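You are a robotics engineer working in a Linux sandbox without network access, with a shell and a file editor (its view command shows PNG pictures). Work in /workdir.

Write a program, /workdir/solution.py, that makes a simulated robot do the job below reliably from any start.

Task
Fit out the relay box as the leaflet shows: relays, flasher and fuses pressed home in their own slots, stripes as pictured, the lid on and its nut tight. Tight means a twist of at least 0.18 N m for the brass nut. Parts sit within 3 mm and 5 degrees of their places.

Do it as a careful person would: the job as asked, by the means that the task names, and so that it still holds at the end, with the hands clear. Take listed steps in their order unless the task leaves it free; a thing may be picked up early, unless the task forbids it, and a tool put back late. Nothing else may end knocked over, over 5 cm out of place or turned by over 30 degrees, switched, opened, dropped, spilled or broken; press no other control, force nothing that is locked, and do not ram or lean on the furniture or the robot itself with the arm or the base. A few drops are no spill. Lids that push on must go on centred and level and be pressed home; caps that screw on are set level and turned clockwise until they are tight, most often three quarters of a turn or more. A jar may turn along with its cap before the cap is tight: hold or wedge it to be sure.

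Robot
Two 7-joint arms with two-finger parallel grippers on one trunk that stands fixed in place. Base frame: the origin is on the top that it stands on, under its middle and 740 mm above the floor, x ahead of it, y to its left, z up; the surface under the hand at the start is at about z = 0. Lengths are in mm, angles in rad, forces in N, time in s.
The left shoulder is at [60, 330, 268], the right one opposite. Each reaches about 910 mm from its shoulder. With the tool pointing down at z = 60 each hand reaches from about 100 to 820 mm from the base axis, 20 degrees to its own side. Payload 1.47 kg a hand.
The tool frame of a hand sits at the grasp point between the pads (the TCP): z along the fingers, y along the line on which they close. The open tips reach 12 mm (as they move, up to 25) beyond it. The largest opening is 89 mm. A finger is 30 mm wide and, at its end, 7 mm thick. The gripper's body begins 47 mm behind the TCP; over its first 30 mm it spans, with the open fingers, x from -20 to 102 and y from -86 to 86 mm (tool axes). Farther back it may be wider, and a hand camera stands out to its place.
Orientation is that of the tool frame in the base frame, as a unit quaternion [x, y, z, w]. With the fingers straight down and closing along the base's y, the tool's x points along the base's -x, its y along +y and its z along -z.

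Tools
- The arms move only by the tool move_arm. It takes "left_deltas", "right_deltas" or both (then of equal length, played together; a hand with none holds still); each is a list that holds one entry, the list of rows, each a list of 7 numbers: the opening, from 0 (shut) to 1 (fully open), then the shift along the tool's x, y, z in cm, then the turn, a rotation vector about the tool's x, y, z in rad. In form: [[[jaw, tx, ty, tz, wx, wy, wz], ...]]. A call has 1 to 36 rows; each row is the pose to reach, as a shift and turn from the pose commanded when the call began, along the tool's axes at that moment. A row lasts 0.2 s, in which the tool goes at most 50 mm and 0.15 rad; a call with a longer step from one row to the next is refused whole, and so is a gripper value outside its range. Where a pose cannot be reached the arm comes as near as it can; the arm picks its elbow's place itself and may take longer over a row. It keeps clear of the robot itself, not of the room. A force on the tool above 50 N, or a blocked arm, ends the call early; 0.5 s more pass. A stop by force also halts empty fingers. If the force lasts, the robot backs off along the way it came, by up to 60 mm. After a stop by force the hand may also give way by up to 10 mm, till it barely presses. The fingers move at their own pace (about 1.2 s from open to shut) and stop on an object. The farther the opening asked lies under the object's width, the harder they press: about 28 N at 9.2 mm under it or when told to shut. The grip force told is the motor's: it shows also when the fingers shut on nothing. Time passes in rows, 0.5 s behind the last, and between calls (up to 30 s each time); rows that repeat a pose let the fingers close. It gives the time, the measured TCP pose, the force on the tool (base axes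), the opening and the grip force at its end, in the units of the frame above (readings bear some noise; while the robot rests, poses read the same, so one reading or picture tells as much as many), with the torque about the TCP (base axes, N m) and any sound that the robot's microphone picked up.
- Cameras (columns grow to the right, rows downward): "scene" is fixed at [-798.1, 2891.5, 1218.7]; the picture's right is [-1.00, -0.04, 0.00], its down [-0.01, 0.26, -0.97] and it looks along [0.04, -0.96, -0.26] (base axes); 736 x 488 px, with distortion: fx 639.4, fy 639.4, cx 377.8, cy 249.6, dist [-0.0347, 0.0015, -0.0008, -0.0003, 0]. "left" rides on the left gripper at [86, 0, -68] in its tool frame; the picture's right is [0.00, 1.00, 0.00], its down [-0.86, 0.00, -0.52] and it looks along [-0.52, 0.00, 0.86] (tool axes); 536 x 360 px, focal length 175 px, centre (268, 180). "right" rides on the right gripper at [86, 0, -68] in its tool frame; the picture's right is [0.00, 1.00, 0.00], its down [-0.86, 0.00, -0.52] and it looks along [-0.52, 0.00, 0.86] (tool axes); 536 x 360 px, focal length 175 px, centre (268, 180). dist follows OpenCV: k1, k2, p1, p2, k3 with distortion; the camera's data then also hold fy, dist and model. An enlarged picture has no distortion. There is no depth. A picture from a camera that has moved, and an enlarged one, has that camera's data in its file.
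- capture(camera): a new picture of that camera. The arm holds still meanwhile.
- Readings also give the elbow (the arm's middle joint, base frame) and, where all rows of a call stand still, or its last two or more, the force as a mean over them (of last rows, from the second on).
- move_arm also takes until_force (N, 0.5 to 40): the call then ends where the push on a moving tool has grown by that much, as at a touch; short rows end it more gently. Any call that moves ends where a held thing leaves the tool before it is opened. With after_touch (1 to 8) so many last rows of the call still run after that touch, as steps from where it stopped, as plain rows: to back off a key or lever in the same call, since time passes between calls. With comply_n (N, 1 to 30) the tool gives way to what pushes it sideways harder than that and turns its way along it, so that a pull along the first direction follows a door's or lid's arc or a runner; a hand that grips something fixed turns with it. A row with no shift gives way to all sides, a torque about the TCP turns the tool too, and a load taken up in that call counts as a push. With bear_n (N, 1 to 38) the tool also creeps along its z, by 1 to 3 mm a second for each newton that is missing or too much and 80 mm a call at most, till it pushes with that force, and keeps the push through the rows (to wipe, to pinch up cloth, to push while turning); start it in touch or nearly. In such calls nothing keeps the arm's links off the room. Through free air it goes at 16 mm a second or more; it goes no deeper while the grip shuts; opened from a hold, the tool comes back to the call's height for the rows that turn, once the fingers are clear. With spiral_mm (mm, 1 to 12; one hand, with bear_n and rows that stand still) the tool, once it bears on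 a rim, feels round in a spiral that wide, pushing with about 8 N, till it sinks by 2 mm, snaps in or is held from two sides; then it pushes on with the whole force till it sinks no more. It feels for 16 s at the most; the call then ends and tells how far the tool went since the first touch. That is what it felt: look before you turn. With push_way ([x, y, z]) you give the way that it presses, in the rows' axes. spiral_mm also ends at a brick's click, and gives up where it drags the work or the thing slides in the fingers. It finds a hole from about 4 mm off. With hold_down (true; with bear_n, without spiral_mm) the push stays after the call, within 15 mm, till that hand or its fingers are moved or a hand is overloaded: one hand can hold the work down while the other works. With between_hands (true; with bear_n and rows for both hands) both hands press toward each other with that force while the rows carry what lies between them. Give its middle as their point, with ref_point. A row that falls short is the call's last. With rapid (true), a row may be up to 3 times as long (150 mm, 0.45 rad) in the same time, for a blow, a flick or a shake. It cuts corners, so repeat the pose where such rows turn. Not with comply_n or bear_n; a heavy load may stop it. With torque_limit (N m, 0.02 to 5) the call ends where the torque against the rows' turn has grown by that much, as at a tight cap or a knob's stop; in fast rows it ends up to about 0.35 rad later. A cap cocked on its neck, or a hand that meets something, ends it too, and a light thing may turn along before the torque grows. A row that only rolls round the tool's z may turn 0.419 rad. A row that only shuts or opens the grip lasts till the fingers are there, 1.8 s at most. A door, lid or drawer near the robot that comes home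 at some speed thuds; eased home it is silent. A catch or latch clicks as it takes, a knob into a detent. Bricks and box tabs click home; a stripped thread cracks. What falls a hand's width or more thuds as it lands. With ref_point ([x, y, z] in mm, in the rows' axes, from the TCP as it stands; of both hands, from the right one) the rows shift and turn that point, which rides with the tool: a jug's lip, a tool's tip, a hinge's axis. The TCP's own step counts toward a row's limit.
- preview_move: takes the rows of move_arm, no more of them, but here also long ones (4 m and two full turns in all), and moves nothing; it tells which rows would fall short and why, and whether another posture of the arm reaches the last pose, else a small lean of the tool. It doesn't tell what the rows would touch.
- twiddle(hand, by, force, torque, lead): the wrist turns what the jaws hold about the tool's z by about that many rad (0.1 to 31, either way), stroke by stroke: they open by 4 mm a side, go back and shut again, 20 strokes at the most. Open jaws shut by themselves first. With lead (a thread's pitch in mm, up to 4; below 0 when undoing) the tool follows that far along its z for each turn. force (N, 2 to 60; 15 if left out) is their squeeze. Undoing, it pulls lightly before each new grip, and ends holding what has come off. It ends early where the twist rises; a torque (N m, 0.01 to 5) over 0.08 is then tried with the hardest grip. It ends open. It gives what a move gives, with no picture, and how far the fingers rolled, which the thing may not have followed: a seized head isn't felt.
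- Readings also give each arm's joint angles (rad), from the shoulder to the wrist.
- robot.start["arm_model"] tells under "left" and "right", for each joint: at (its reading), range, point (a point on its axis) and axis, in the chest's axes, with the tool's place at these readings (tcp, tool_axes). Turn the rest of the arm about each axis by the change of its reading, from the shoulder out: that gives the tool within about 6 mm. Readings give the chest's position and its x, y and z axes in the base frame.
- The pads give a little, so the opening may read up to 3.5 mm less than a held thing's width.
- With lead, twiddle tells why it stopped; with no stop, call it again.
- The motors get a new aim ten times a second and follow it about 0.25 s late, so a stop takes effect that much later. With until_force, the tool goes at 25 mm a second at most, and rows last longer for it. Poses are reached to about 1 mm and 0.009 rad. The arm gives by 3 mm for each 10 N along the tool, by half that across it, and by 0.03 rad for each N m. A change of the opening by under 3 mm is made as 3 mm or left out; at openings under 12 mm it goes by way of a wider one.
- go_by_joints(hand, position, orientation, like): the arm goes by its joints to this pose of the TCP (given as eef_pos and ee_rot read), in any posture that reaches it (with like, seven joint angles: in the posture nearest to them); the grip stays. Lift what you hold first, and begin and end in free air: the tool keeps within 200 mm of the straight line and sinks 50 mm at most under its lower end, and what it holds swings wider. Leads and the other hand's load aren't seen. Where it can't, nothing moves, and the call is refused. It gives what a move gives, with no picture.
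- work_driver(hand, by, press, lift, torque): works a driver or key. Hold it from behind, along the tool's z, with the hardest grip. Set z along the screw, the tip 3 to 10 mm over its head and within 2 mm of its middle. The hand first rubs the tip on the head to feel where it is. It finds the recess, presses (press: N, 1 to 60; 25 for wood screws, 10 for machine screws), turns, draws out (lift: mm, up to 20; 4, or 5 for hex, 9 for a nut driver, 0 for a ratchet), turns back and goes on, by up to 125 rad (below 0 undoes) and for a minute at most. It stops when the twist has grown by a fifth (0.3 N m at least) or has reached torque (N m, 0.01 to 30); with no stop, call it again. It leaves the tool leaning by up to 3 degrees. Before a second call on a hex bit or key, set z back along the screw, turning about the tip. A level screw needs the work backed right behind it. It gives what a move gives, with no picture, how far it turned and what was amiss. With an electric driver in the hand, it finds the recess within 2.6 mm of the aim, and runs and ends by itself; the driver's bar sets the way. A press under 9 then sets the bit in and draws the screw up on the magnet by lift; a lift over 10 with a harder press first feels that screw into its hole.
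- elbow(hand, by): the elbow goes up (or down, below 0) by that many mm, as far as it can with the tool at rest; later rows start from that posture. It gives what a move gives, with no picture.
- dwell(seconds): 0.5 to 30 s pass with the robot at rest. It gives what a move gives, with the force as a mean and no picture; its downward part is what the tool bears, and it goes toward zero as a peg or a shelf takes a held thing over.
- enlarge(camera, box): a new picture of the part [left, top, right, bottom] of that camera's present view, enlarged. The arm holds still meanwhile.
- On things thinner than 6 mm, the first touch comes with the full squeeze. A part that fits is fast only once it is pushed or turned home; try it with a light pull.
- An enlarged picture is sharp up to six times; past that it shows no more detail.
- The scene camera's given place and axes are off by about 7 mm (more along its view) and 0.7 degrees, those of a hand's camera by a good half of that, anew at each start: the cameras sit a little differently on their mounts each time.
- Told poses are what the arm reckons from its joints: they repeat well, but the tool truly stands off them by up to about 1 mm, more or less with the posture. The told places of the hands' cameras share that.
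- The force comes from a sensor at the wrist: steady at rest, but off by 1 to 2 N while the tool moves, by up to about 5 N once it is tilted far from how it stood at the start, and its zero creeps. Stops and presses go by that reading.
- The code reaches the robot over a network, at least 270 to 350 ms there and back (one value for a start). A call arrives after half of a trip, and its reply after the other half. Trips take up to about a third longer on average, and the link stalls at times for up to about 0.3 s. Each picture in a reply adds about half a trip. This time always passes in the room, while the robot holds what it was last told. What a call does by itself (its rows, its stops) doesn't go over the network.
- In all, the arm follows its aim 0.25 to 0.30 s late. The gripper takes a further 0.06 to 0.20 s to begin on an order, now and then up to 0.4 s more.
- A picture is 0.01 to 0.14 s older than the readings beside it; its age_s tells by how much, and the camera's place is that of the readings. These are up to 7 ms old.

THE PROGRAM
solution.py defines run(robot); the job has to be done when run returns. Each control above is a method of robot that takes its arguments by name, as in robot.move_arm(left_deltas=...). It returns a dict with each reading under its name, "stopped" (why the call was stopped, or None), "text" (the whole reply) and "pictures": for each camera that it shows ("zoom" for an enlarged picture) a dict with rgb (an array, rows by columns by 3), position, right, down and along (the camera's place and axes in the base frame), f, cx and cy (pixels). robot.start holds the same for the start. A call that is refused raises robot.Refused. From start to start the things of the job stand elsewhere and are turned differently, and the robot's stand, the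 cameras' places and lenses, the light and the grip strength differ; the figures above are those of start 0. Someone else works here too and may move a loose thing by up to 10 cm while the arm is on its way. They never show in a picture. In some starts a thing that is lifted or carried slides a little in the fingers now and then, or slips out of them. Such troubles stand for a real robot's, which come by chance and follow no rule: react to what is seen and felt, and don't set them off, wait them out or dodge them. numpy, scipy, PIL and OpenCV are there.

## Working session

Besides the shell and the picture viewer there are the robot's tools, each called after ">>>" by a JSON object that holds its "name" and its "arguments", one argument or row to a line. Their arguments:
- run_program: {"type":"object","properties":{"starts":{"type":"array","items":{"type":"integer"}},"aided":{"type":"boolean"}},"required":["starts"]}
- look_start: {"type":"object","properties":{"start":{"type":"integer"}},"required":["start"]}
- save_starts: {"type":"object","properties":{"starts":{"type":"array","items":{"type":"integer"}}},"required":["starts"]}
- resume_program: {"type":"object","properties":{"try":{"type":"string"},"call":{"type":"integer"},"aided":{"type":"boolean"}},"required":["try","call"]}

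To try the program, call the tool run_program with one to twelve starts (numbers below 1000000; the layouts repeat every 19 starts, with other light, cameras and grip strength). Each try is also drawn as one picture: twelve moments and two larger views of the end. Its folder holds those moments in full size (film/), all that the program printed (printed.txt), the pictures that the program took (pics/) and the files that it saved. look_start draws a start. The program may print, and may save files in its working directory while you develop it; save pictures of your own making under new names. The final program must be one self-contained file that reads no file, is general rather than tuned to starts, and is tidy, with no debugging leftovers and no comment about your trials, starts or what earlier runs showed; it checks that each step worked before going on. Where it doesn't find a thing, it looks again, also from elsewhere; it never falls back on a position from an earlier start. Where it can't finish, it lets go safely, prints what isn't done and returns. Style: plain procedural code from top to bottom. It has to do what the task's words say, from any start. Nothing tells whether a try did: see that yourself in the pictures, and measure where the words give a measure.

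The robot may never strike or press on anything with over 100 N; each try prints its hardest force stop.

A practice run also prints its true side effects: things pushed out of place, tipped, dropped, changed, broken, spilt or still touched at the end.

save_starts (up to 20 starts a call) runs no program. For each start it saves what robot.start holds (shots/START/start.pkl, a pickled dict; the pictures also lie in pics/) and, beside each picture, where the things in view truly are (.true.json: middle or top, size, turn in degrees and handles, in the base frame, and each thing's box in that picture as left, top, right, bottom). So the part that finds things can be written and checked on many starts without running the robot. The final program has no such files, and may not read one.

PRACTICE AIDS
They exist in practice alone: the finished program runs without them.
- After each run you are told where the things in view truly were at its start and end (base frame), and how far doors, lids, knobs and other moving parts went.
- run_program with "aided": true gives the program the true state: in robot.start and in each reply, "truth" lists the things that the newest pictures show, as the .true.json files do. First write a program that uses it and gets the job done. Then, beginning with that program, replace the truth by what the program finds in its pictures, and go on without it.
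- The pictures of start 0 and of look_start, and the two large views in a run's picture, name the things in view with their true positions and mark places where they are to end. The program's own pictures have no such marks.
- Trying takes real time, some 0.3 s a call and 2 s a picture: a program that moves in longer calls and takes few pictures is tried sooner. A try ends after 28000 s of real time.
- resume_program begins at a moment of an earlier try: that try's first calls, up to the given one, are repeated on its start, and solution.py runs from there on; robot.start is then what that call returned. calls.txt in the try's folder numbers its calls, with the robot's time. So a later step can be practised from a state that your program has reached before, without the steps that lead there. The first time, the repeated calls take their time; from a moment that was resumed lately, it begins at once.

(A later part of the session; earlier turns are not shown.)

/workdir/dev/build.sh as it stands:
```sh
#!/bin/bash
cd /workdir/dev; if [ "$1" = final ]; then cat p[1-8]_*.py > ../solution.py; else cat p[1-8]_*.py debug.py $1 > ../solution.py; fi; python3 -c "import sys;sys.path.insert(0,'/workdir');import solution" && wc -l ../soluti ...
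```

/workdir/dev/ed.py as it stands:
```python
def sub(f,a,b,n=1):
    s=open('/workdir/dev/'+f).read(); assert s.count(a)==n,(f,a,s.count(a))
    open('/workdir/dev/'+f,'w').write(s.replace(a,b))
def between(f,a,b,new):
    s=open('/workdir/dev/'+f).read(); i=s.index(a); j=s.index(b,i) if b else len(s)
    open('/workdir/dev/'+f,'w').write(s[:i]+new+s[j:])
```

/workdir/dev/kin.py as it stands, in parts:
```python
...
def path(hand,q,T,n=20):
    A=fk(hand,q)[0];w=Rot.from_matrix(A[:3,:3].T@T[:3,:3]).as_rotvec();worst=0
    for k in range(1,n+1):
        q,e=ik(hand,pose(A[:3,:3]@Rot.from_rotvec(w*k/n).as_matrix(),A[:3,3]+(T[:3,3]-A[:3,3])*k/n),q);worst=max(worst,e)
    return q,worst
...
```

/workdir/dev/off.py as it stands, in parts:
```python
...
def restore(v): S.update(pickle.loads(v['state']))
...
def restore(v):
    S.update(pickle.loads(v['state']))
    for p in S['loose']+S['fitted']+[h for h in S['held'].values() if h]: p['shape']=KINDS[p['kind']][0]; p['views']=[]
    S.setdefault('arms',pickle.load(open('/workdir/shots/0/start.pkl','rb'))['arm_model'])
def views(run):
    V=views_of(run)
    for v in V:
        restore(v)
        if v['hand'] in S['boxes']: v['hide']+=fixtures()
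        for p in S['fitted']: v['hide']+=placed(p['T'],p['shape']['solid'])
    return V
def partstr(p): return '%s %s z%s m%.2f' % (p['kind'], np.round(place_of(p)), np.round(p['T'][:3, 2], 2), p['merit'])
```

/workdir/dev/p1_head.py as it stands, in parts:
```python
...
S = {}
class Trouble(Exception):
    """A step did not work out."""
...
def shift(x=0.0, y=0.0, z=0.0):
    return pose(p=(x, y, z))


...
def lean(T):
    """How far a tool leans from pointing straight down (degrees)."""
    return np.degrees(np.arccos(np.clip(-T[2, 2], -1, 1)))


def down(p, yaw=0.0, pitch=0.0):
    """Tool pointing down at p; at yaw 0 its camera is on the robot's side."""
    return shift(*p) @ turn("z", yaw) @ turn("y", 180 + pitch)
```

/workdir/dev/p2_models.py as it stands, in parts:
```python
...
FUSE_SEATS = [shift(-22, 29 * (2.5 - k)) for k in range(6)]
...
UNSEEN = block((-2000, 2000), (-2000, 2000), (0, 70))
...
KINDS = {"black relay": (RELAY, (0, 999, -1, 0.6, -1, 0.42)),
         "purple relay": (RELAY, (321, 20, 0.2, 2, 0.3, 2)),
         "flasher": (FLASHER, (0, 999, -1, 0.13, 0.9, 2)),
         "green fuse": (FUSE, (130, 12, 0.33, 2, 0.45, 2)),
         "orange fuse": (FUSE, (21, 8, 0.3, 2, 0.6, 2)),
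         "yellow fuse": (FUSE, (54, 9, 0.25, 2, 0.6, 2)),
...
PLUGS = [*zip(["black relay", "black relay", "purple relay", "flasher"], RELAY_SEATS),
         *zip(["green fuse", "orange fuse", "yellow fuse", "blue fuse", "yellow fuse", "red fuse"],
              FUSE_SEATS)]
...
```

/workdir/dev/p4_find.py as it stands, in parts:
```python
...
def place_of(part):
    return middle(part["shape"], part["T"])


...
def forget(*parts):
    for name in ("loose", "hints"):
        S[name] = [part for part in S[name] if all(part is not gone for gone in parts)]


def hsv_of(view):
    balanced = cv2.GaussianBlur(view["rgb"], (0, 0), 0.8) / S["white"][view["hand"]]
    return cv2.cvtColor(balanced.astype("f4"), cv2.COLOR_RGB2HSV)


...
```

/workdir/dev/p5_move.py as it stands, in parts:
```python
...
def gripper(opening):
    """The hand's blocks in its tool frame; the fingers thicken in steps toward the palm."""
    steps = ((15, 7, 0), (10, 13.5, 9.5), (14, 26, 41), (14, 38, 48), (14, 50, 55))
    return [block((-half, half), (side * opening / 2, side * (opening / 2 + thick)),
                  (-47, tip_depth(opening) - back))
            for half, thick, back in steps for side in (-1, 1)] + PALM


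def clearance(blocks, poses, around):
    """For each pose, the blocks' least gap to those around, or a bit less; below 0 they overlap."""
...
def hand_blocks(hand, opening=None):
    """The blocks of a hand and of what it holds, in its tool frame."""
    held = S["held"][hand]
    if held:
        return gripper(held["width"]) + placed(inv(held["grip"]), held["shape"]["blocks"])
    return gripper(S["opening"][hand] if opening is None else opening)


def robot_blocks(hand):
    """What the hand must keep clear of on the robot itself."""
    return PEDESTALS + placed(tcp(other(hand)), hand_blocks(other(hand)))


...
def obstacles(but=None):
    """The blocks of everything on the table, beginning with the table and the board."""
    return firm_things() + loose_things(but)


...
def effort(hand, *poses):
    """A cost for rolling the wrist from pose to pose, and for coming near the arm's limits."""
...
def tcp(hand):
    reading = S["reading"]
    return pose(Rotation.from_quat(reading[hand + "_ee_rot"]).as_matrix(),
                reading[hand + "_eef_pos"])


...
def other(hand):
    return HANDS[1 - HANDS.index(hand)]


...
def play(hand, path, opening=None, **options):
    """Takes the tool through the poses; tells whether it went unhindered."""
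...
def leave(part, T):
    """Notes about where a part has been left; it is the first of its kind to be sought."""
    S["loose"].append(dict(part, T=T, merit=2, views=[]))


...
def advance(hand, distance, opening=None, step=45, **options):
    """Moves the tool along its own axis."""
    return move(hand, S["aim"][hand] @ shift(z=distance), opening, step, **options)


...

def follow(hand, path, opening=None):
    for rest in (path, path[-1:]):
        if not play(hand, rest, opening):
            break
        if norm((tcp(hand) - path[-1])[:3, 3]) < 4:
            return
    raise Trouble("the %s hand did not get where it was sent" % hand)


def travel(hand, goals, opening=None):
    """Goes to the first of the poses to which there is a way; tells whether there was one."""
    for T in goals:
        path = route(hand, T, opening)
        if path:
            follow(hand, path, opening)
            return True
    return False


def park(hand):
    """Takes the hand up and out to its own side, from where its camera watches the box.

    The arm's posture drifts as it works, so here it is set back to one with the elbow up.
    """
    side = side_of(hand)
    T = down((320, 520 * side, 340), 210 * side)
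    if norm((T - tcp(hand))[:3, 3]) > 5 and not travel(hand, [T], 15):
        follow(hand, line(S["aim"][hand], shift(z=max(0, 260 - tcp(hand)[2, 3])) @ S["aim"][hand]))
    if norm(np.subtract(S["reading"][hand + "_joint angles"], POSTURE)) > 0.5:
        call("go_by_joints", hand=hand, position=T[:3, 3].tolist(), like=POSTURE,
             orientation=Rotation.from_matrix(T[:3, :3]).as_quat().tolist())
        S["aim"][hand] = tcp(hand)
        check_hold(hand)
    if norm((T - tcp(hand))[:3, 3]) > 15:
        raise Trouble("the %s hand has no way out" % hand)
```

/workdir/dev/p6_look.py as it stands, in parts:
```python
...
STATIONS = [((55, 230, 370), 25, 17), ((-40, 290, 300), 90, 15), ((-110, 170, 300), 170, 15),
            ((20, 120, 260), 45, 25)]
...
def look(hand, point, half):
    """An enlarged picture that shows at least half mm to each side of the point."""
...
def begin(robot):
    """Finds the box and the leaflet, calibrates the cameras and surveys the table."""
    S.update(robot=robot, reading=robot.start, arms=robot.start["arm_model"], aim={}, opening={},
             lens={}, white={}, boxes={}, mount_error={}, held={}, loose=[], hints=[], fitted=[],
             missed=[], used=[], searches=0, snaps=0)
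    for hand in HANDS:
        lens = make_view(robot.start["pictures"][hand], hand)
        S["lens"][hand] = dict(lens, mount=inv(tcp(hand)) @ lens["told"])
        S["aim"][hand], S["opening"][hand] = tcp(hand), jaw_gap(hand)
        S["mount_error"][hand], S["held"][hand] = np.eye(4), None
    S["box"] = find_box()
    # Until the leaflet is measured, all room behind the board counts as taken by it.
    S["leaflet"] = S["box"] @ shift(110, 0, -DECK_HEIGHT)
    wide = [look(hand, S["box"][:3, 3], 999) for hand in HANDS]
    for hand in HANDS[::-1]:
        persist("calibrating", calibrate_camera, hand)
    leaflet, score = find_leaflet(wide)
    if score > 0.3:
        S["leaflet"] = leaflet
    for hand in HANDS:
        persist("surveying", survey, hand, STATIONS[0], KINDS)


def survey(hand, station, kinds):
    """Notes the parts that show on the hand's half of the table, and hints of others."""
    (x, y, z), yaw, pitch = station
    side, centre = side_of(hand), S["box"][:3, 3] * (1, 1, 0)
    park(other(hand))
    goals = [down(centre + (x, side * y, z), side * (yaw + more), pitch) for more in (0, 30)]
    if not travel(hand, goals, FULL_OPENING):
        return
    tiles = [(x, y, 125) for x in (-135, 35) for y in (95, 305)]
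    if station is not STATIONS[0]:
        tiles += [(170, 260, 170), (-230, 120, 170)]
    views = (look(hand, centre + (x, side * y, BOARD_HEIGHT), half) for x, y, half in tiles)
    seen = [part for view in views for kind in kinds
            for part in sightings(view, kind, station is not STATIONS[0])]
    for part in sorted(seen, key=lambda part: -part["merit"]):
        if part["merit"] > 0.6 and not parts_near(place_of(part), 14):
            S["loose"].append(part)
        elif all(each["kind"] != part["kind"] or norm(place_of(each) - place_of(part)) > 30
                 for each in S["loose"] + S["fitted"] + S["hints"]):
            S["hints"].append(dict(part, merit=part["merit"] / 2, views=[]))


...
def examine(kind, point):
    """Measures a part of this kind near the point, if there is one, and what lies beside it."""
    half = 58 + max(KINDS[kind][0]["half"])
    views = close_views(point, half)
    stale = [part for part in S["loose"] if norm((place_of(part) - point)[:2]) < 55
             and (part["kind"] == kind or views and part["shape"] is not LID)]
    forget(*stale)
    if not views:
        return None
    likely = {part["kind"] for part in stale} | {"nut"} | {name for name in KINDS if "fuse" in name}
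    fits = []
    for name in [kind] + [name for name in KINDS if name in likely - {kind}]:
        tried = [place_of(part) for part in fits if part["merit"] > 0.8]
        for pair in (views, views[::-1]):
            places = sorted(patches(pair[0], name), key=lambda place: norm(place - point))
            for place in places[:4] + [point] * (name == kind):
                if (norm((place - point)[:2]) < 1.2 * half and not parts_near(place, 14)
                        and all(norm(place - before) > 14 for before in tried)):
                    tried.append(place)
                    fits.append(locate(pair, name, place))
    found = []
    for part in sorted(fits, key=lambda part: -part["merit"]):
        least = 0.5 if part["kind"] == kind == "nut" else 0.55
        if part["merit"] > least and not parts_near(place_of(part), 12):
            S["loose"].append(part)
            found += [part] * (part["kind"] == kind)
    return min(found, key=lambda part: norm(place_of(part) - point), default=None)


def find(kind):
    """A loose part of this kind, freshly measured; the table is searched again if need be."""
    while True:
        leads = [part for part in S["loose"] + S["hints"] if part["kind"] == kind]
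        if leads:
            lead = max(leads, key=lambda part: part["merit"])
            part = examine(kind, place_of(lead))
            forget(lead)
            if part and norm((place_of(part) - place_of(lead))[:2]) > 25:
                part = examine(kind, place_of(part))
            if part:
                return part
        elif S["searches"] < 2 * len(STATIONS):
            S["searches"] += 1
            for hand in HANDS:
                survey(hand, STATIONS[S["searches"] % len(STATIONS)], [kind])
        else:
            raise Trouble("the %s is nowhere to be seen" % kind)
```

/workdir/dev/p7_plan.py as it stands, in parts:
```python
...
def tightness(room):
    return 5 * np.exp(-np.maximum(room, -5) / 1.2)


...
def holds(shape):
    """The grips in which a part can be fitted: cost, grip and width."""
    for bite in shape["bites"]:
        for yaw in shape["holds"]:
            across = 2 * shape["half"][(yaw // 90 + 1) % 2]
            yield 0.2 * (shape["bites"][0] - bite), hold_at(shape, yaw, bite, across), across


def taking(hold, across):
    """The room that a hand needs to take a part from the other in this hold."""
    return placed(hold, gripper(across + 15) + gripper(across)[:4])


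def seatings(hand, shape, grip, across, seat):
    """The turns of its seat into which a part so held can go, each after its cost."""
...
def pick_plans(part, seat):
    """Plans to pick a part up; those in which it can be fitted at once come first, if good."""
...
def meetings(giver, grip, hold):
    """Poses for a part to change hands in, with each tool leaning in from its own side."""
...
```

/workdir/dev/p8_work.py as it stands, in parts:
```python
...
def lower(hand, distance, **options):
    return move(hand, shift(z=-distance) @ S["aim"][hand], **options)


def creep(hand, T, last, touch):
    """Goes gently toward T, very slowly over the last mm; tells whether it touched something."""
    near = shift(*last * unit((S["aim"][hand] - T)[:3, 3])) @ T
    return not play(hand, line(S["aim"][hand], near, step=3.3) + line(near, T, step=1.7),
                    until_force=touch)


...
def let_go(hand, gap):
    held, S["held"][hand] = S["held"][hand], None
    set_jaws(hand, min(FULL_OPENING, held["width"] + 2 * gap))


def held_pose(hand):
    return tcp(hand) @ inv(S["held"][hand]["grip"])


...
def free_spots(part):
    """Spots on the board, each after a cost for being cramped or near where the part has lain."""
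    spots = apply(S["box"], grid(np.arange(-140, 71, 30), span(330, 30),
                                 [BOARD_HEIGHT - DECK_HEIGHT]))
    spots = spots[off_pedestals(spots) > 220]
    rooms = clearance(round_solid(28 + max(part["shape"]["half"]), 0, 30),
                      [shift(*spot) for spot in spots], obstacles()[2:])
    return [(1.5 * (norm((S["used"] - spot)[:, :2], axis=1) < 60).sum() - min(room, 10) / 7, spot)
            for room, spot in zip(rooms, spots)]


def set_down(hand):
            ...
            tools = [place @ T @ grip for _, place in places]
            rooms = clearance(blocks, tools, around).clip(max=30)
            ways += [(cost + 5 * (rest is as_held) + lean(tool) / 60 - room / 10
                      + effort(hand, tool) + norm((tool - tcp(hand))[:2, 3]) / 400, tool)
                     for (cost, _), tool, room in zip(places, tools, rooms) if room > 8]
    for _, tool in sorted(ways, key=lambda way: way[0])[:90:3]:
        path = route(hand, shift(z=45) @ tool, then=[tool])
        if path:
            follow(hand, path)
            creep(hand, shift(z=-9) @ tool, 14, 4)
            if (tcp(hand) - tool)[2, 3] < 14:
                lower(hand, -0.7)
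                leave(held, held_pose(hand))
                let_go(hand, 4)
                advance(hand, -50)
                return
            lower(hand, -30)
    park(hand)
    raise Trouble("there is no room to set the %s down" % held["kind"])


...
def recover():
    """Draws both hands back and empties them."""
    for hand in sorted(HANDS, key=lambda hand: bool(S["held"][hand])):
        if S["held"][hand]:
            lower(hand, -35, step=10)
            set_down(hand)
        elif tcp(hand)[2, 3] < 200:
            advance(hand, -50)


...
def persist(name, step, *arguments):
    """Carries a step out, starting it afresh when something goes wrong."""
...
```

```bash
cd /workdir; n=$(grep -n 'STEP fitting the green' runs/023_start36/notes.txt | cut -d: -f1); sed -n "$n,+75p" runs/023_start36/notes.txt | sed -e 's/  */ /g' | cut -c1-260
```

```text
[432 #241] *STEP fitting the green fuse
[436 #243] mv13 l [321. 521.1 338.8] l0 c-150 F [0.1, 0.2, 0.1] w 14.7 g 0.1 q -0.2 -0.6 -0.3 2.2 -0.2 1.5 0.1 
[438 #245] mv5 l [297.7 399.7 162.8] l1 c-150 F [0.1, 0.5, -0.6] w 60.0 g 0.0 q -0.2 -0.8 -0.1 2.9 -0.1 1.0 0.3 
[438 #246] pic 55 l close_views
[441 #247] mv2 l [369.8 442.4 163.7] l0 c-150 F [0.0, 0.3, -0.1] w 60.0 g 0.1 q -0.1 -0.4 -0.2 2.6 -0.1 0.9 0.3 
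[441 #248] pic 56 l close_views
[441 #248] locate green fuse [361. 437. 8.] z[ 0.31 0.88 -0.36] m0.88 0.7s
[441 #248] locate nut [336. 389. 43.] z[ 0.89 -0. -0.46] m0.26 1.2s
[441 #248] locate nut [336. 349. 28.] z[ 1. 0.08 -0.05] m0.19 0.9s
[441 #248] locate nut [335. 382. 13.] z[-0.9 0. 0.43] m0.19 1.1s
[441 #248] *examine green fuse [362. 437. 11.] -> green fuse [361. 437. 8.] z[ 0.31 0.88 -0.36] m0.88 4.2s
[450 #250] mv10 l [360.8 437.9 84.2] l9 c-108 F [0.1, 0.0, -0.1] w 38.1 g 0.0 q -0.4 -0.3 0.0 2.8 -0.2 0.5 1.1 
[450 #251] pic 57 l pick_up
[456 #252] mv20 l [363.4 444.7 30.9] l8 c-109 F [0.0, 0.1, 0.0] w 38.1 g 0.1 q -0.4 -0.1 0.1 2.8 -0.4 0.3 1.2 {'until_force': 6}
[457 #253] mv1 l [363.5 444.7 31.1] l8 c-109 F [-0.1, 0.0, 0.3] w 29.1 g 28.1 q -0.4 -0.1 0.1 2.8 -0.4 0.3 1.2 
[459 #254] mv3 l [362.7 443.8 51.6] l8 c-109 F [-0.2, 0.2, -0.3] w 29.1 g 28.1 q -0.4 -0.2 0.1 2.8 -0.3 0.4 1.2 
[460 #255] mv1 l [361.1 439.5 80.7] l8 c-109 F [0.1, -0.1, -0.4] w 29.1 g 28.1 q -0.4 -0.3 0.1 2.8 -0.2 0.5 1.1 
[460 #255] *picked green fuse l lay cost 4.3 w29 gap4.5 [363.5 444.8 30.9] l9 c-109
[466 #257] mv21 l [260.5 186.5 139.5] l16 c117 F [0.0, 0.3, -0.2] w 29.1 g 27.9 q 0.6 -0.4 0.1 2.7 -0.0 1.2 -0.4 
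[471 #258] mv21 l [148.3 -93.3 138.7] l29 c-30 F [0.1, 0.7, -0.5] w 29.1 g 27.9 q 0.9 0.3 0.3 1.9 0.3 1.3 -2.6 
[472 #259] mv2 l [149. -94.3 86.1] l30 c-30 F [-0.1, 0.1, 0.3] w 29.1 g 27.4 q 1.0 0.4 0.2 2.0 0.2 1.2 -2.6 
[477 #260] mv21 l [148.4 -95.1 41.9] l30 c-30 F [-0.1, 0.3, 0.5] w 29.1 g 27.7 q 1.0 0.5 0.2 2.0 0.2 1.1 -2.6 {'until_force': 4} stopped in row 18 (left hand): the force on the tool changed by as much as was asked; the commanded pose now lies on the row's line
[478 #261] mv1 l [148.4 -94.7 42.8] l30 c-30 F [0.1, 0.2, -0.2] w 29.1 g 28.5 q 1.0 0.5 0.2 2.0 0.2 1.1 -2.6 
[479 #262] mv1 l [148.6 -93.9 42.4] l30 c-30 F [0.0, 0.3, 0.2] w 37.1 g 0.0 q 1.0 0.5 0.2 2.0 0.2 1.1 -2.6 
[481 #263] mv2 l [ 169.7 -106.7 85.6] l30 c-30 F [0.1, 0.1, -0.4] w 37.1 g 0.1 q 1.0 0.5 0.2 1.9 0.2 1.2 -2.6 
[486 #265] mv21 l [250.5 236. 248.4] l13 c100 F [0.1, 0.1, -0.1] w 15.2 g 0.1 q 0.5 -0.7 0.0 2.6 -0.0 1.5 -0.9 
[491 #266] mv15 l [320.6 518.6 339.7] l0 c-150 F [0.2, 0.1, -0.1] w 15.2 g 0.1 q -0.3 -0.6 -0.3 2.2 -0.1 1.5 0.0 
[494 #268] mv11 r [ 109.1 -159.8 169.2] l0 c-120 F [0.5, -0.1, -0.4] w 59.2 g 0.1 q 0.7 -1.3 0.5 3.0 0.5 1.5 -0.3 
[494 #269] pic 58 r close_views
[497 #270] mv2 r [152.9 -85.8 171.9] l0 c-120 F [1.1, 0.1, 0.2] w 59.2 g 0.1 q 0.5 -0.9 0.6 2.8 0.5 1.2 -0.3 
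[497 #271] pic 59 r close_views
[497 #271] locate green fuse [147. -95. 16.] z[-0.87 0.5 -0. ] m0.95 0.7s
[497 #271] *examine green fuse [148. -94. 18.] -> green fuse [147. -95. 16.] z[-0.87 0.5 -0. ] m0.95 1.1s
[504 #273] mv14 r [ 162.2 -103.3 92. ] l0 c150 F [0.7, 0.0, 0.0] w 38.4 g 0.1 q 0.2 -1.0 1.1 2.9 1.0 1.1 1.0 
[504 #274] pic 60 r pick_up
[510 #275] mv20 r [ 162.1 -103.8 37.6] l0 c150 F [1.4, 0.1, 0.2] w 38.4 g 0.1 q 0.5 -0.4 0.9 3.0 0.7 0.5 1.2 {'until_force': 6}
[512 #276] mv1 r [ 162.1 -103.8 37.7] l0 c150 F [1.1, -0.1, 0.5] w 29.1 g 27.9 q 0.5 -0.4 0.9 3.0 0.7 0.5 1.2 
[514 #277] mv3 r [ 162.1 -103.7 57.1] l0 c150 F [1.3, 0.2, -0.1] w 29.1 g 27.9 q 0.5 -0.5 0.8 3.0 0.7 0.7 1.2 
[515 #278] mv1 r [ 161.6 -104. 87.3] l0 c150 F [1.0, 0.0, -0.6] w 29.1 g 27.9 q 0.5 -0.7 0.7 3.0 0.6 0.8 1.2 
[515 #278] *picked green fuse r pass cost 2.4 w29 gap4.5 [ 162.3 -104.1 37.6] l0 c150
[515 #278] *TROUBLE in hand_over the hands cannot pass the green fuse
[517 #279] mv4 r [ 162.3 -104. 122.4] l0 c150 F [1.0, -0.2, -0.7] w 29.1 g 27.6 q 0.5 -0.8 0.7 2.9 0.6 1.0 1.2 
[521 #281] mv13 r [ 217.6 -136.1 83.3] l0 c90 F [1.4, 0.0, 0.2] w 29.1 g 28.2 q 0.2 -0.7 0.8 3.0 0.7 0.8 1.9 
[525 #282] mv21 r [ 218.5 -136.3 37.8] l0 c90 F [1.0, 0.5, 0.1] w 29.1 g 27.9 q 0.2 -0.4 0.9 3.0 0.7 0.5 2.0 {'until_force': 4} stopped in row 18 (right hand): the force on the tool changed by as much as was asked; the commanded pose now lies on the row's line
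[526 #283] mv1 r [ 218.4 -136.6 38.8] l0 c90 F [1.4, 0.6, -0.2] w 29.1 g 27.6 q 0.2 -0.4 0.9 3.0 0.7 0.5 2.0 
[528 #284] mv1 r [ 218.3 -136.5 38.7] l0 c90 F [1.3, 0.5, -0.3] w 37.1 g 0.0 q 0.2 -0.4 0.9 3.0 0.7 0.5 2.0 
[529 #285] mv2 r [ 217.6 -136.8 88. ] l0 c90 F [1.2, 0.3, -0.1] w 37.1 g 0.1 q 0.3 -0.7 0.8 3.0 0.6 0.8 2.0 
[533 #287] mv13 r [ 319.3 -518.9 341.1] l0 c150 F [0.7, 0.3, 0.2] w 15.2 g 0.1 q 0.2 -0.7 -0.5 2.2 -0.3 1.5 0.2 
[535 #288] go_by_joints r [ 320.3 -519.6 340.2] l0 c150 F [1.2, -0.2, -0.1] w 15.2 g 0.0 q -0.4 -0.5 -0.2 2.2 -0.1 1.5 -0.0 {'hand': 'right', 'position': [320.0, -520.0, 340.0], 'like': [-0.35, -0.55, -0.15, 2.2, -0.1, 1.5, 0.0], 'orientation': [0.965925826289
[538 #290] mv11 r [ 181.2 -184.1 168.9] l0 c-120 F [1.2, 0.2, 0.1] w 59.5 g 0.0 q 0.5 -1.1 0.3 3.0 0.3 1.3 -0.5 
[538 #291] pic 61 r close_views
[541 #292] mv2 r [ 223.2 -110.7 171.7] l1 c-120 F [0.6, 0.0, -0.4] w 59.5 g 0.0 q 0.4 -0.7 0.5 2.8 0.4 1.1 -0.4 
[541 #293] pic 62 r close_views
[541 #293] locate green fuse [ 218. -119. 16.] z[ 0. 1. -0.] m0.89 0.7s
[541 #293] *examine green fuse [ 218. -119. 18.] -> green fuse [ 218. -119. 16.] z[ 0. 1. -0.] m0.89 1.1s
[547 #295] mv7 r [ 218.7 -136.3 92.6] l0 c-90 F [1.2, -0.1, 0.3] w 37.6 g 0.1 q 0.6 -0.6 0.4 3.0 0.3 0.8 -0.9 
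[547 #296] pic 63 r pick_up
[552 #297] mv20 r [ 217.4 -137.4 37.3] l0 c-90 F [1.1, -0.2, 0.0] w 37.6 g 0.1 q 0.6 -0.3 0.4 3.0 0.3 0.4 -0.9 {'until_force': 6}
[554 #298] mv1 r [ 217.5 -137.3 37.4] l0 c-90 F [1.1, -0.1, 0.5] w 29.1 g 27.9 q 0.6 -0.3 0.4 3.0 0.3 0.4 -0.9 
[556 #299] mv3 r [ 217. -137.4 57.4] l0 c-90 F [1.3, -0.2, 0.3] w 29.1 g 28.0 q 0.6 -0.4 0.4 3.0 0.3 0.6 -0.9 
[557 #300] mv1 r [ 216.5 -137.7 87.3] l0 c-90 F [1.4, -0.1, 0.1] w 29.1 g 27.7 q 0.6 -0.6 0.4 3.0 0.3 0.7 -0.9 
[557 #300] *picked green fuse r pass cost 2.3 w29 gap4.5 [ 217.4 -137.2 37.7] l0 c-90
[557 #300] *TROUBLE in hand_over the hands cannot pass the green fuse
[558 #301] mv4 r [ 217.3 -137.9 122.1] l0 c-90 F [1.0, -0.2, -0.2] w 29.1 g 28.1 q 0.6 -0.7 0.4 2.9 0.3 0.9 -0.9 
[561 #303] mv7 r [ 277.5 -136.8 82.3] l0 c-90 F [1.2, 0.6, 0.2] w 29.1 g 27.9 q 0.4 -0.4 0.3 2.9 0.2 0.6 -1.0 
[566 #304] mv21 r [ 277.6 -136.9 37.3] l0 c-90 F [0.6, -0.6, 1.4] w 29.1 g 28.1 q 0.4 -0.2 0.4 2.9 0.1 0.4 -0.9 {'until_force': 4} stopped in row 19 (right hand): the force on the tool changed by as much as was asked; the commanded pose now lies on the row's l
[567 #305] mv1 r [ 278. -136.7 38.3] l0 c-90 F [1.0, 0.3, -0.1] w 29.1 g 28.4 q 0.4 -0.2 0.4 2.9 0.1 0.4 -0.9 
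[568 #306] mv1 r [ 278. -136.7 38.1] l0 c-90 F [1.5, 0.3, 0.1] w 37.1 g 0.0 q 0.4 -0.2 0.4 2.9 0.1 0.4 -0.9 
[570 #307] mv2 r [ 277.3 -137.2 87.8] l0 c-90 F [1.3, -0.4, 0.6] w 37.1 g 0.1 q 0.4 -0.4 0.3 2.9 0.2 0.7 -1.0 
[574 #309] mv18 r [ 320. -521.6 338.9] l1 c150 F [1.4, 0.0, 0.3] w 15.2 g 0.0 q -0.5 -0.5 -0.1 2.2 -0.0 1.5 -0.1 
[578 #311] mv11 r [ 238.6 -184.2 167.4] l0 c-120 F [1.4, 0.1, 0.2] w 60.5 g 0.0 q 0.3 -0.9 0.3 2.9 0.3 1.1 -0.6 
[578 #312] pic 64 r close_views
[581 #313] mv2 r [ 283.9 -110.9 169.8] l0 c-120 F [1.4, 0.4, 0.2] w 60.5 g 0.0 q 0.3 -0.5 0.5 2.7 0.3 1.0 -0.5 
[581 #314] pic 65 r close_views
[581 #314] locate green fuse [ 277. -119. 16.] z[ 0.01 1. -0. ] m0.93 0.7s
[581 #314] *examine green fuse [ 278. -119. 17.] -> green fuse [ 277. -119. 16.] z[ 0.01 1. -0. ] m0.93 1.1s
```

```bash
cd /workdir; grep -A14 '\*survey' runs/023_start39/notes.txt | sed -e 's/  */ /g' | cut -c1-200 | grep -vE ' pic | mv[0-9]' | head -40; grep -c 'lid' runs/023_start39/notes.txt; grep -h -A14 '\*survey right ((55' runs/02[23]_start*/notes.txt | grep -E '^ +lid' | sed -e 's/  */ /g'
```

```text
[63 #43] *survey left ((55, 230, 370), 25, 17) 32.4s 
 orange fuse [305. 205. 16.] z[-0.57 0.82 0. ] m0.97
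 red fuse [407. 244. 19.] z[-0.38 0.92 0.12] m0.95
 purple relay [362. 218. 43.] z[ 0. -0. 1.] m0.93
 black relay [362. 274. 43.] z[-0. -0. 1.] m0.91
 yellow fuse [311. 301. 20.] z[-0.95 -0.32 -0.03] m0.88
 yellow fuse [413. 292. 16.] z[0.97 0.17 0.17] m0.85
 black relay [361. 107. 43.] z[-0. 0. 1.] m0.82
 flasher [358. 162. 31.] z[ 0.32 -0.02 0.95] m0.80
 blue fuse [436. 284. 16.] z[-0.97 -0.22 -0. ] m0.78
 nut [207. -62. 20.] z[0. 0. 1.] m0.76 
 hints [('nut', 363, 163, 38), ('nut', 298, 208, 23)]
[63 #43] *STEP surveying
--
[111 #53] *survey right ((55, 230, 370), 25, 17) 19.2s 
 orange fuse [305. 205. 16.] z[-0.57 0.82 0. ] m0.97
 red fuse [407. 244. 19.] z[-0.38 0.92 0.12] m0.95
 purple relay [362. 218. 43.] z[ 0. -0. 1.] m0.93
 black relay [362. 274. 43.] z[-0. -0. 1.] m0.91
 yellow fuse [311. 301. 20.] z[-0.95 -0.32 -0.03] m0.88
 yellow fuse [413. 292. 16.] z[0.97 0.17 0.17] m0.85
 black relay [361. 107. 43.] z[-0. 0. 1.] m0.82
 flasher [358. 162. 31.] z[ 0.32 -0.02 0.95] m0.80
 blue fuse [436. 284. 16.] z[-0.97 -0.22 -0. ] m0.78
 nut [207. -62. 20.] z[0. 0. 1.] m0.76
 green fuse [254. 32. 22.] z[-0.08 -0.83 -0.56] m0.87 
 hints [('nut', 363, 163, 38), ('nut', 298, 208, 23), ('lid', 292, -277, 69)]
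[111 #53] *STEP fitting the black relay
1
 lid [ 357. -231. 65.] z[0.05 0.08 1. ] m0.89
 lid [ 308. -263. 68.] z[-0.17 0.08 0.98] m0.93
 lid [ 275. -333. 62.] z[-0.02 -0.05 1. ] m0.78 
 lid [ 310. -293. 65.] z[-0.22 -0.01 0.98] m0.88 
 lid [ 358. -294. 69.] z[-0. -0. 1.] m0.93
 lid [ 246. -327. 55.] z[0.03 0.13 0.99] m0.73 
 lid [ 246. -327. 55.] z[0.03 0.13 0.99] m0.72 
 lid [ 361. -253. 60.] z[-0.06 0.01 1. ] m0.77 
 lid [ 356. -296. 62.] z[ 0.08 -0. 1. ] m0.94
 lid [ 295. -193. 69.] z[0. 0. 1.] m0.91
```

```bash
cd /workdir; cat > dev/t28.py <<'E'
exec(open('/workdir/dev/off.py').read())
def toolstr(T): return '%s l%.0f c%.0f' % (np.round(T[:3, 3], 1), lean(T), np.degrees(np.arctan2(-T[1, 0], -T[0, 0])))
V=views('023_start36'); restore(V[63]); S['missed']=[]
part=[p for p in S['loose'] if p['kind']=='green fuse'][-1]; seat=FUSE_SEATS[0]
plan=next(pick_plans(part,seat)); print(plan['hand'],plan['then'])
giver=plan['hand']; taker=other(giver); forget(part)
held=S['held'][giver]=dict(part,grip=plan['grip'],width=plan['width'])
shape, fingers, ways = held["shape"], gripper(held["width"]), []
for cost, hold, across in holds(shape):
    a= tightness(clearance(fingers, [held["grip"]], taking(hold, across))[0])
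    b= seatings(taker, shape, hold, across, seat)[0][0]
    print(cost,a,b)
    ways += [(cost +a+b+ more + effort(giver, T @ held["grip"]) + effort(taker, T @ hold), effort(giver, T @ held["grip"]) , effort(taker, T @ hold),T, hold, across) for more, T in meetings(giver, held["grip"], hold)]
for cost,e1,e2,T,hold,across in sorted(ways,key=lambda w:w[0])[:14]:
    G=T@held['grip']; blocks=hand_blocks(giver)
    print('%.1f %.1f %.1f'%(cost,e1,e2),toolstr(G),toolstr(T@hold),clearance(blocks,[G],obstacles()),clearance(blocks,[G],robot_blocks(giver)),clearance(blocks,[G],obstacles()+[UNSEEN]))
E
python3 dev/t28.py
```

```text
right pass
0.0 0.5595086131197012 96.83269179695964
0.0 0.5595086131197012 96.83269179695964
0.5 0.06966691923103388 96.83269179695964
0.5 0.06966691923103388 96.83269179695964
97.7 0.1 0.1 [208.1  31.3 159.8] l45 c-110 [223.5  73.4 174.9] l45 c160 [49.88] [42.82] [49.88]
97.7 0.1 0.1 [208.1  31.3 159.8] l45 c-110 [224.1  75.1 176.7] l45 c160 [49.88] [42.82] [49.88]
97.9 0.1 0.3 [208.1  31.3 159.8] l45 c-110 [223.5  73.4 174.9] l45 c-20 [49.88] [42.82] [49.88]
97.9 0.1 0.3 [208.1  31.3 159.8] l45 c-110 [224.1  75.1 176.7] l45 c-20 [49.88] [42.82] [49.88]
98.1 0.0 0.1 [265.   30.1 219.8] l45 c-90 [265.   74.9 234.9] l45 c-180 [66.58] [125.82] [66.58]
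98.1 0.0 0.1 [265.   30.1 219.8] l45 c-90 [265.   76.7 236.7] l45 c-180 [66.58] [125.82] [66.58]
98.2 0.0 0.2 [265.   30.1 219.8] l45 c-90 [265.   74.9 234.9] l45 c-0 [66.58] [125.82] [66.58]
98.2 0.0 0.2 [265.   30.1 219.8] l45 c-90 [265.   76.7 236.7] l45 c-0 [66.58] [125.82] [66.58]
98.3 0.1 0.1 [258.1  31.3 219.8] l45 c-110 [273.5  73.4 234.9] l45 c160 [69.45] [93.37] [69.45]
98.3 0.1 0.1 [258.1  31.3 219.8] l45 c-110 [274.1  75.1 236.7] l45 c160 [69.45] [93.37] [69.45]
98.3 0.0 0.1 [271.9  31.3 219.8] l45 c-70 [256.5  73.4 234.9] l45 c-160 [64.36] [175.52] [64.36]
98.4 0.0 0.1 [271.9  31.3 219.8] l45 c-70 [255.9  75.1 236.7] l45 c-160 [64.36] [175.52] [64.36]
98.4 0.0 0.2 [271.9  31.3 219.8] l45 c-70 [256.5  73.4 234.9] l45 c20 [64.36] [175.52] [64.36]
98.4 0.0 0.2 [271.9  31.3 219.8] l45 c-70 [255.9  75.1 236.7] l45 c20 [64.36] [175.52] [64.36]
```

```bash
cd /workdir; cat >> dev/t28.py <<'E'
print([partstr(p) for p in S['loose']])
tool=S['box']@seat@hold; ob=obstacles(); g=gripper(across+5)
C=np.array([[clearance([b],[tool],[o])[0] for o in ob] for b in g]); k=np.argsort(C.ravel())[:3]
print([(*map(int,np.unravel_index(i,C.shape)),round(float(C.ravel()[i]),1),ob[np.unravel_index(i,C.shape)[1]][0][:3,3]) for i in k])
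E
python3 dev/t28.py | tail -2; grep -n 'locate nut' runs/023_start36/notes.txt | awk '$NF!=""' | grep -E 'm0\.(4[5-9]|[5-9])' | sed -e 's/  */ /g'; grep -A16 '\*survey right' runs/023_start36/notes.txt | sed -e 's/  */ /g' | cut -c1-200 | head -20
```

```text
['blue fuse [188. 344.  41.] z[0. 0. 1.] m1.02', 'yellow fuse [242. 270.  16.] z[-0.93 -0.36  0.  ] m1.00', 'orange fuse [258. 341.  16.] z[-1.    0.01  0.  ] m0.94', 'yellow fuse [230. 372.  16.] z[0.18 0.98 0.  ] m0.93', 'red fuse [191. 135.  16.] z[-0.9   0.43  0.  ] m0.86', 'lid [ 361. -253.   60.] z[-0.06  0.01  1.  ] m0.77', 'flasher [274. 134.  75.] z[-0.02  0.99 -0.13] m0.57']
[(0, 36, -19.4, array([274.42, 133.87,  75.32])), (0, 35, -19.4, array([274.42, 133.87,  75.32])), (0, 37, -16.9, array([274.42, 133.87,  75.32]))]
[106 #52] *survey right ((55, 230, 370), 25, 17) 18.0s 
 blue fuse [188. 344. 41.] z[0. 0. 1.] m1.02
 yellow fuse [242. 270. 16.] z[-0.93 -0.36 0. ] m1.00
 black relay [313. 375. 43.] z[-0. -0. 1.] m0.99
 purple relay [313. 319. 43.] z[0. 0. 1.] m0.95
 orange fuse [258. 341. 16.] z[-1. 0.01 0. ] m0.94
 green fuse [362. 437. 11.] z[-0. -0. 1.] m0.94
 yellow fuse [230. 372. 16.] z[0.18 0.98 0. ] m0.93
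 black relay [313. 207. 43.] z[-0. -0. 1.] m0.93
 red fuse [191. 135. 16.] z[-0.9 0.43 0. ] m0.86
 flasher [315. 260. 36.] z[-0.13 0.15 0.98] m0.82
 lid [ 361. -253. 60.] z[-0.06 0.01 1. ] m0.77 
 hints [('lid', 259, 329, 61), ('lid', 261, 273, 69), ('nut', 194, 136, 24), ('yellow fuse', 136, -220, 23), ('lid', 424, -130, 70), ('nut', 130, -221, 20)]
[106 #52] *STEP fitting the black relay
[131 #54] mv21 r [ 324.4 -465.6 344.4] l3 c180 F [0.3, 0.3, -0.9] w 14.7 g 0.1 q -0.0 -0.6 -0.3 2.2 -0.2 1.6 -0.3 
[133 #55] mv4 r [ 319.7 -519.4 340.2] l0 c150 F [0.5, 0.3, -0.5] w 14.7 g 0.1 q -0.2 -0.6 -0.3 2.2 -0.2 1.5 0.1 
[135 #57] mv5 l [237.8 375.3 194.5] l0 c180 F [0.2, 0.2, 0.0] w 60.5 g 0.1 q -0.2 -1.1 -0.0 2.9 -0.0 1.4 -0.2 
```

```bash
cd /workdir; grep -n 'locate flasher\|examine flasher\|examine purple\|examine black' runs/023_start36/notes.txt | sed -e 's/  */ /g'; python3 - <<'E'
exec(open('/workdir/dev/off.py').read())
V=views('023_start36'); last=None
for i,v in enumerate(V[:58]):
    restore(v); f=[partstr(p) for p in S['loose'] if p['kind']=='flasher']
    if f!=last: print(i,v['name'],f); last=f
E
```

```text
91:[137 #60] *examine black relay [313. 375. 43.] -> black relay [312. 375. 43.] z[0. 0. 1.] m0.98 16.2s
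153:[214 #106] locate flasher [313. 263. 46.] z[-0. -0. 1.] m0.84 1.0s
154:[214 #106] locate flasher [326. 134. 62.] z[ 0. 1. -0.05] m0.38 1.3s
155:[214 #106] locate flasher [274. 134. 75.] z[-0.02 0.99 -0.13] m0.57 1.3s
156:[214 #106] locate flasher [312. 209. 44.] z[ 0. -1. 0.] m0.28 1.8s
161:[214 #106] *examine black relay [313. 207. 43.] -> black relay [313. 207. 43.] z[-0. -0. 1.] m0.93 16.7s
224:[296 #154] *examine purple relay [313. 319. 43.] -> purple relay [313. 319. 43.] z[-0. -0. 1.] m0.89 7.1s
278:[363 #198] locate flasher [313. 263. 46.] z[0. 0. 1.] m0.92 1.0s
279:[363 #198] locate flasher [251. 274. 26.] z[ 0.33 -0.94 0. ] m0.24 1.7s
280:[363 #198] locate flasher [248. 270. 6.] z[ 0.28 -0.9 0.32] m0.19 1.4s
281:[363 #198] locate flasher [271. 336. 24.] z[ 1. 0.01 -0.05] m0.35 1.4s
286:[363 #198] *examine flasher [313. 263. 46.] -> flasher [313. 263. 46.] z[0. 0. 1.] m0.92 11.5s
0 find_box []
15 survey ['flasher [315. 260.  36.] z[-0.13  0.15  0.98] m0.82']
30 pick_up ['flasher [313. 263.  46.] z[-0. -0.  1.] m0.84', 'flasher [274. 134.  75.] z[-0.02  0.99 -0.13] m0.57']
48 pick_up ['flasher [274. 134.  75.] z[-0.02  0.99 -0.13] m0.57', 'flasher [313. 263.  46.] z[0. 0. 1.] m0.92']
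49 measure_grip ['flasher [274. 134.  75.] z[-0.02  0.99 -0.13] m0.57']
```

```bash
cd /workdir; python3 - <<'E'
exec(open('dev/ed.py').read())
sub('p4_find.py','''def hsv_of(view):''','''def doubt(part):
    """Keeps a sighting as no more than a hint of where to look."""
    forget(part)
    S["hints"].append(dict(part, merit=part["merit"] / 2, views=[]))


def weed(but):
    """There are only so many parts of each kind; the least likely sightings of more are doubted."""
    for part in sorted(S["loose"], key=lambda part: part["merit"]):
        known = sum(each["kind"] == part["kind"] for each in S["loose"] + S["fitted"])
        if part is not but and known > max(1, sum(kind == part["kind"] for kind, _ in PLUGS)):
            doubt(part)


def hsv_of(view):''')
sub('p6_look.py','''            S["hints"].append(dict(part, merit=part["merit"] / 2, views=[]))
''','''            doubt(part)
''')
sub('p6_look.py','''            if part:
                return part
        elif''','''            if part:
                weed(but=part)
                return part
        elif''')
sub('p6_look.py','''        least = 0.5 if part["kind"] == kind == "nut" else 0.55
''','''        least = 0.6 if part["kind"] != kind else 0.5 if kind == "nut" else 0.55
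''')
sub('p6_look.py','''        persist("surveying", survey, hand, STATIONS[0], KINDS)
''','''        persist("surveying", survey, hand, STATIONS[0], KINDS)
    # The lid is the one loose thing that is big enough to be in the hands' way.
    persist("looking for the lid", find, "lid")
''')
between('p5_move.py','def follow(','def travel(','''def follow(hand, path, opening=None):
    """Takes the hand along a path; where that ends among the things, it feels its way down."""
    low = clearance(hand_blocks(hand, opening), path, [UNSEEN]) < 15
    swift = len(path) - int(np.cumprod(low[::-1]).sum())
    free = play(hand, path[:swift], opening)
    for rest in (path[swift:], path[-1:]):
        free = free and play(hand, rest, opening, until_force=8)
        if free and norm((tcp(hand) - path[-1])[:3, 3]) < 4:
            return
    raise Trouble("the %s hand did not get where it was sent" % hand)


''')
sub('p8_work.py','''    """Spots on the board, each after a cost for being cramped or near where the part has lain."""''','''    """Spots on the board, each after a cost for being cramped, doubtful or tried before."""''')
sub('p8_work.py','''    return [(1.5 * (norm((S["used"] - spot)[:, :2], axis=1) < 60).sum() - min(room, 10) / 7, spot)
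''','''    shunned = S["used"] + [place_of(hint) for hint in S["hints"]]
    return [(1.5 * (norm((shunned - spot)[:, :2], axis=1) < 60).sum() - min(room, 10) / 7, spot)
''')
sub('p8_work.py','''            follow(hand, path)
            creep(hand, shift(z=-9) @ tool, 14, 4)
            if (tcp(hand) - tool)[2, 3] < 14:
                lower(hand, -0.7)
                leave(held, held_pose(hand))
                let_go(hand, 4)
                advance(hand, -50)
                return
            lower(hand, -30)
    park(hand)
    raise Trouble("there is no room to set the %s down" % held["kind"])
''','''            break
    else:
        park(hand)
        raise Trouble("there is no room to set the %s down" % held["kind"])
    S["used"].append(tool[:3, 3])
    follow(hand, path)
    creep(hand, shift(z=-9) @ tool, 14, 4)
    if (tcp(hand) - tool)[2, 3] > 14:
        raise Trouble("the %s met something on its way down" % held["kind"])
    lower(hand, -0.7)
    leave(held, held_pose(hand))
    let_go(hand, 4)
    advance(hand, -50)
''')
sub('p8_work.py','''    """Draws both hands back and empties them."""
''','''    """Draws both hands back and empties them; unsure sightings may be what stood in the way."""
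    for part in [part for part in S["loose"] if part["merit"] < 0.7]:
        doubt(part)
''')
E
dev/build.sh; awk 'length>100{print FILENAME": "FNR": "length}' dev/p[1-8]_*.py; grep -h '\*examine' runs/02[023]_start*/notes.txt | grep -oE '> [a-z ]+\[.*m[0-9.]+' | awk '{k=$2; m=substr($NF,2); if (m<0.75) print k,m}' | sort | uniq -c; grep -h 'examine lid' runs/02[023]_start*/notes.txt | sed -e 's/  */ /g' | cut -c1-140
```

```text
1964 ../solution.py
      1 blue 0.55
      1 blue 0.56
      1 blue 0.57
      1 green 0.71
      1 green 0.74
      1 lid 0.68
      1 lid 0.70
      1 lid 0.74
      1 nut 0.64
      2 nut 0.67
      1 nut 0.68
      1 nut 0.69
      2 nut 0.70
      3 nut 0.71
      1 nut 0.72
      2 nut 0.73
      2 nut 0.74
[1307 #773] *examine lid [ 319. -180. 64.] -> lid [ 319. -179. 69.] z[0. 0. 1.] m0.85 22.7s
[1234 #705] *examine lid [ 272. -344. 56.] -> lid [ 272. -341. 69.] z[0. 0. 1.] m0.68 25.3s
[1490 #848] *examine lid [ 275. -333. 62.] -> lid [ 276. -331. 69.] z[0. 0. 1.] m0.87 20.8s
[1219 #746] *examine lid [ 361. -322. 69.] -> lid [ 361. -323. 69.] z[ 0. -0. 1.] m0.79 20.4s
[1160 #720] *examine lid [ 357. -231. 65.] -> lid [ 358. -230. 69.] z[0. 0. 1.] m0.84 20.5s
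[1476 #824] *examine lid [ 308. -263. 68.] -> lid [ 307. -263. 69.] z[ 0. -0. 1.] m0.70 18.5s
[1272 #752] *examine lid [ 275. -333. 62.] -> lid [ 276. -331. 69.] z[0. 0. 1.] m0.85 19.1s
[1422 #864] *examine lid [ 310. -293. 65.] -> lid [ 309. -294. 69.] z[0. 0. 1.] m0.74 18.9s
[1084 #673] *examine lid [ 358. -294. 69.] -> lid [ 358. -295. 69.] z[ 0. -0. 1.] m0.76 13.4s
[1193 #702] *examine lid [ 246. -327. 55.] -> lid [ 250. -325. 69.] z[0. 0. 1.] m0.76 27.1s
[1254 #749] *examine lid [ 268. -343. 65.] -> lid [ 269. -343. 69.] z[0. 0. 1.] m0.84 21.5s
[1155 #721] *examine lid [ 356. -296. 62.] -> lid [ 357. -296. 69.] z[ 0. -0. 1.] m0.80 20.1s
[1396 #781] *examine lid [ 295. -193. 69.] -> lid [ 295. -193. 69.] z[0. 0. 1.] m0.80 13.1s
```

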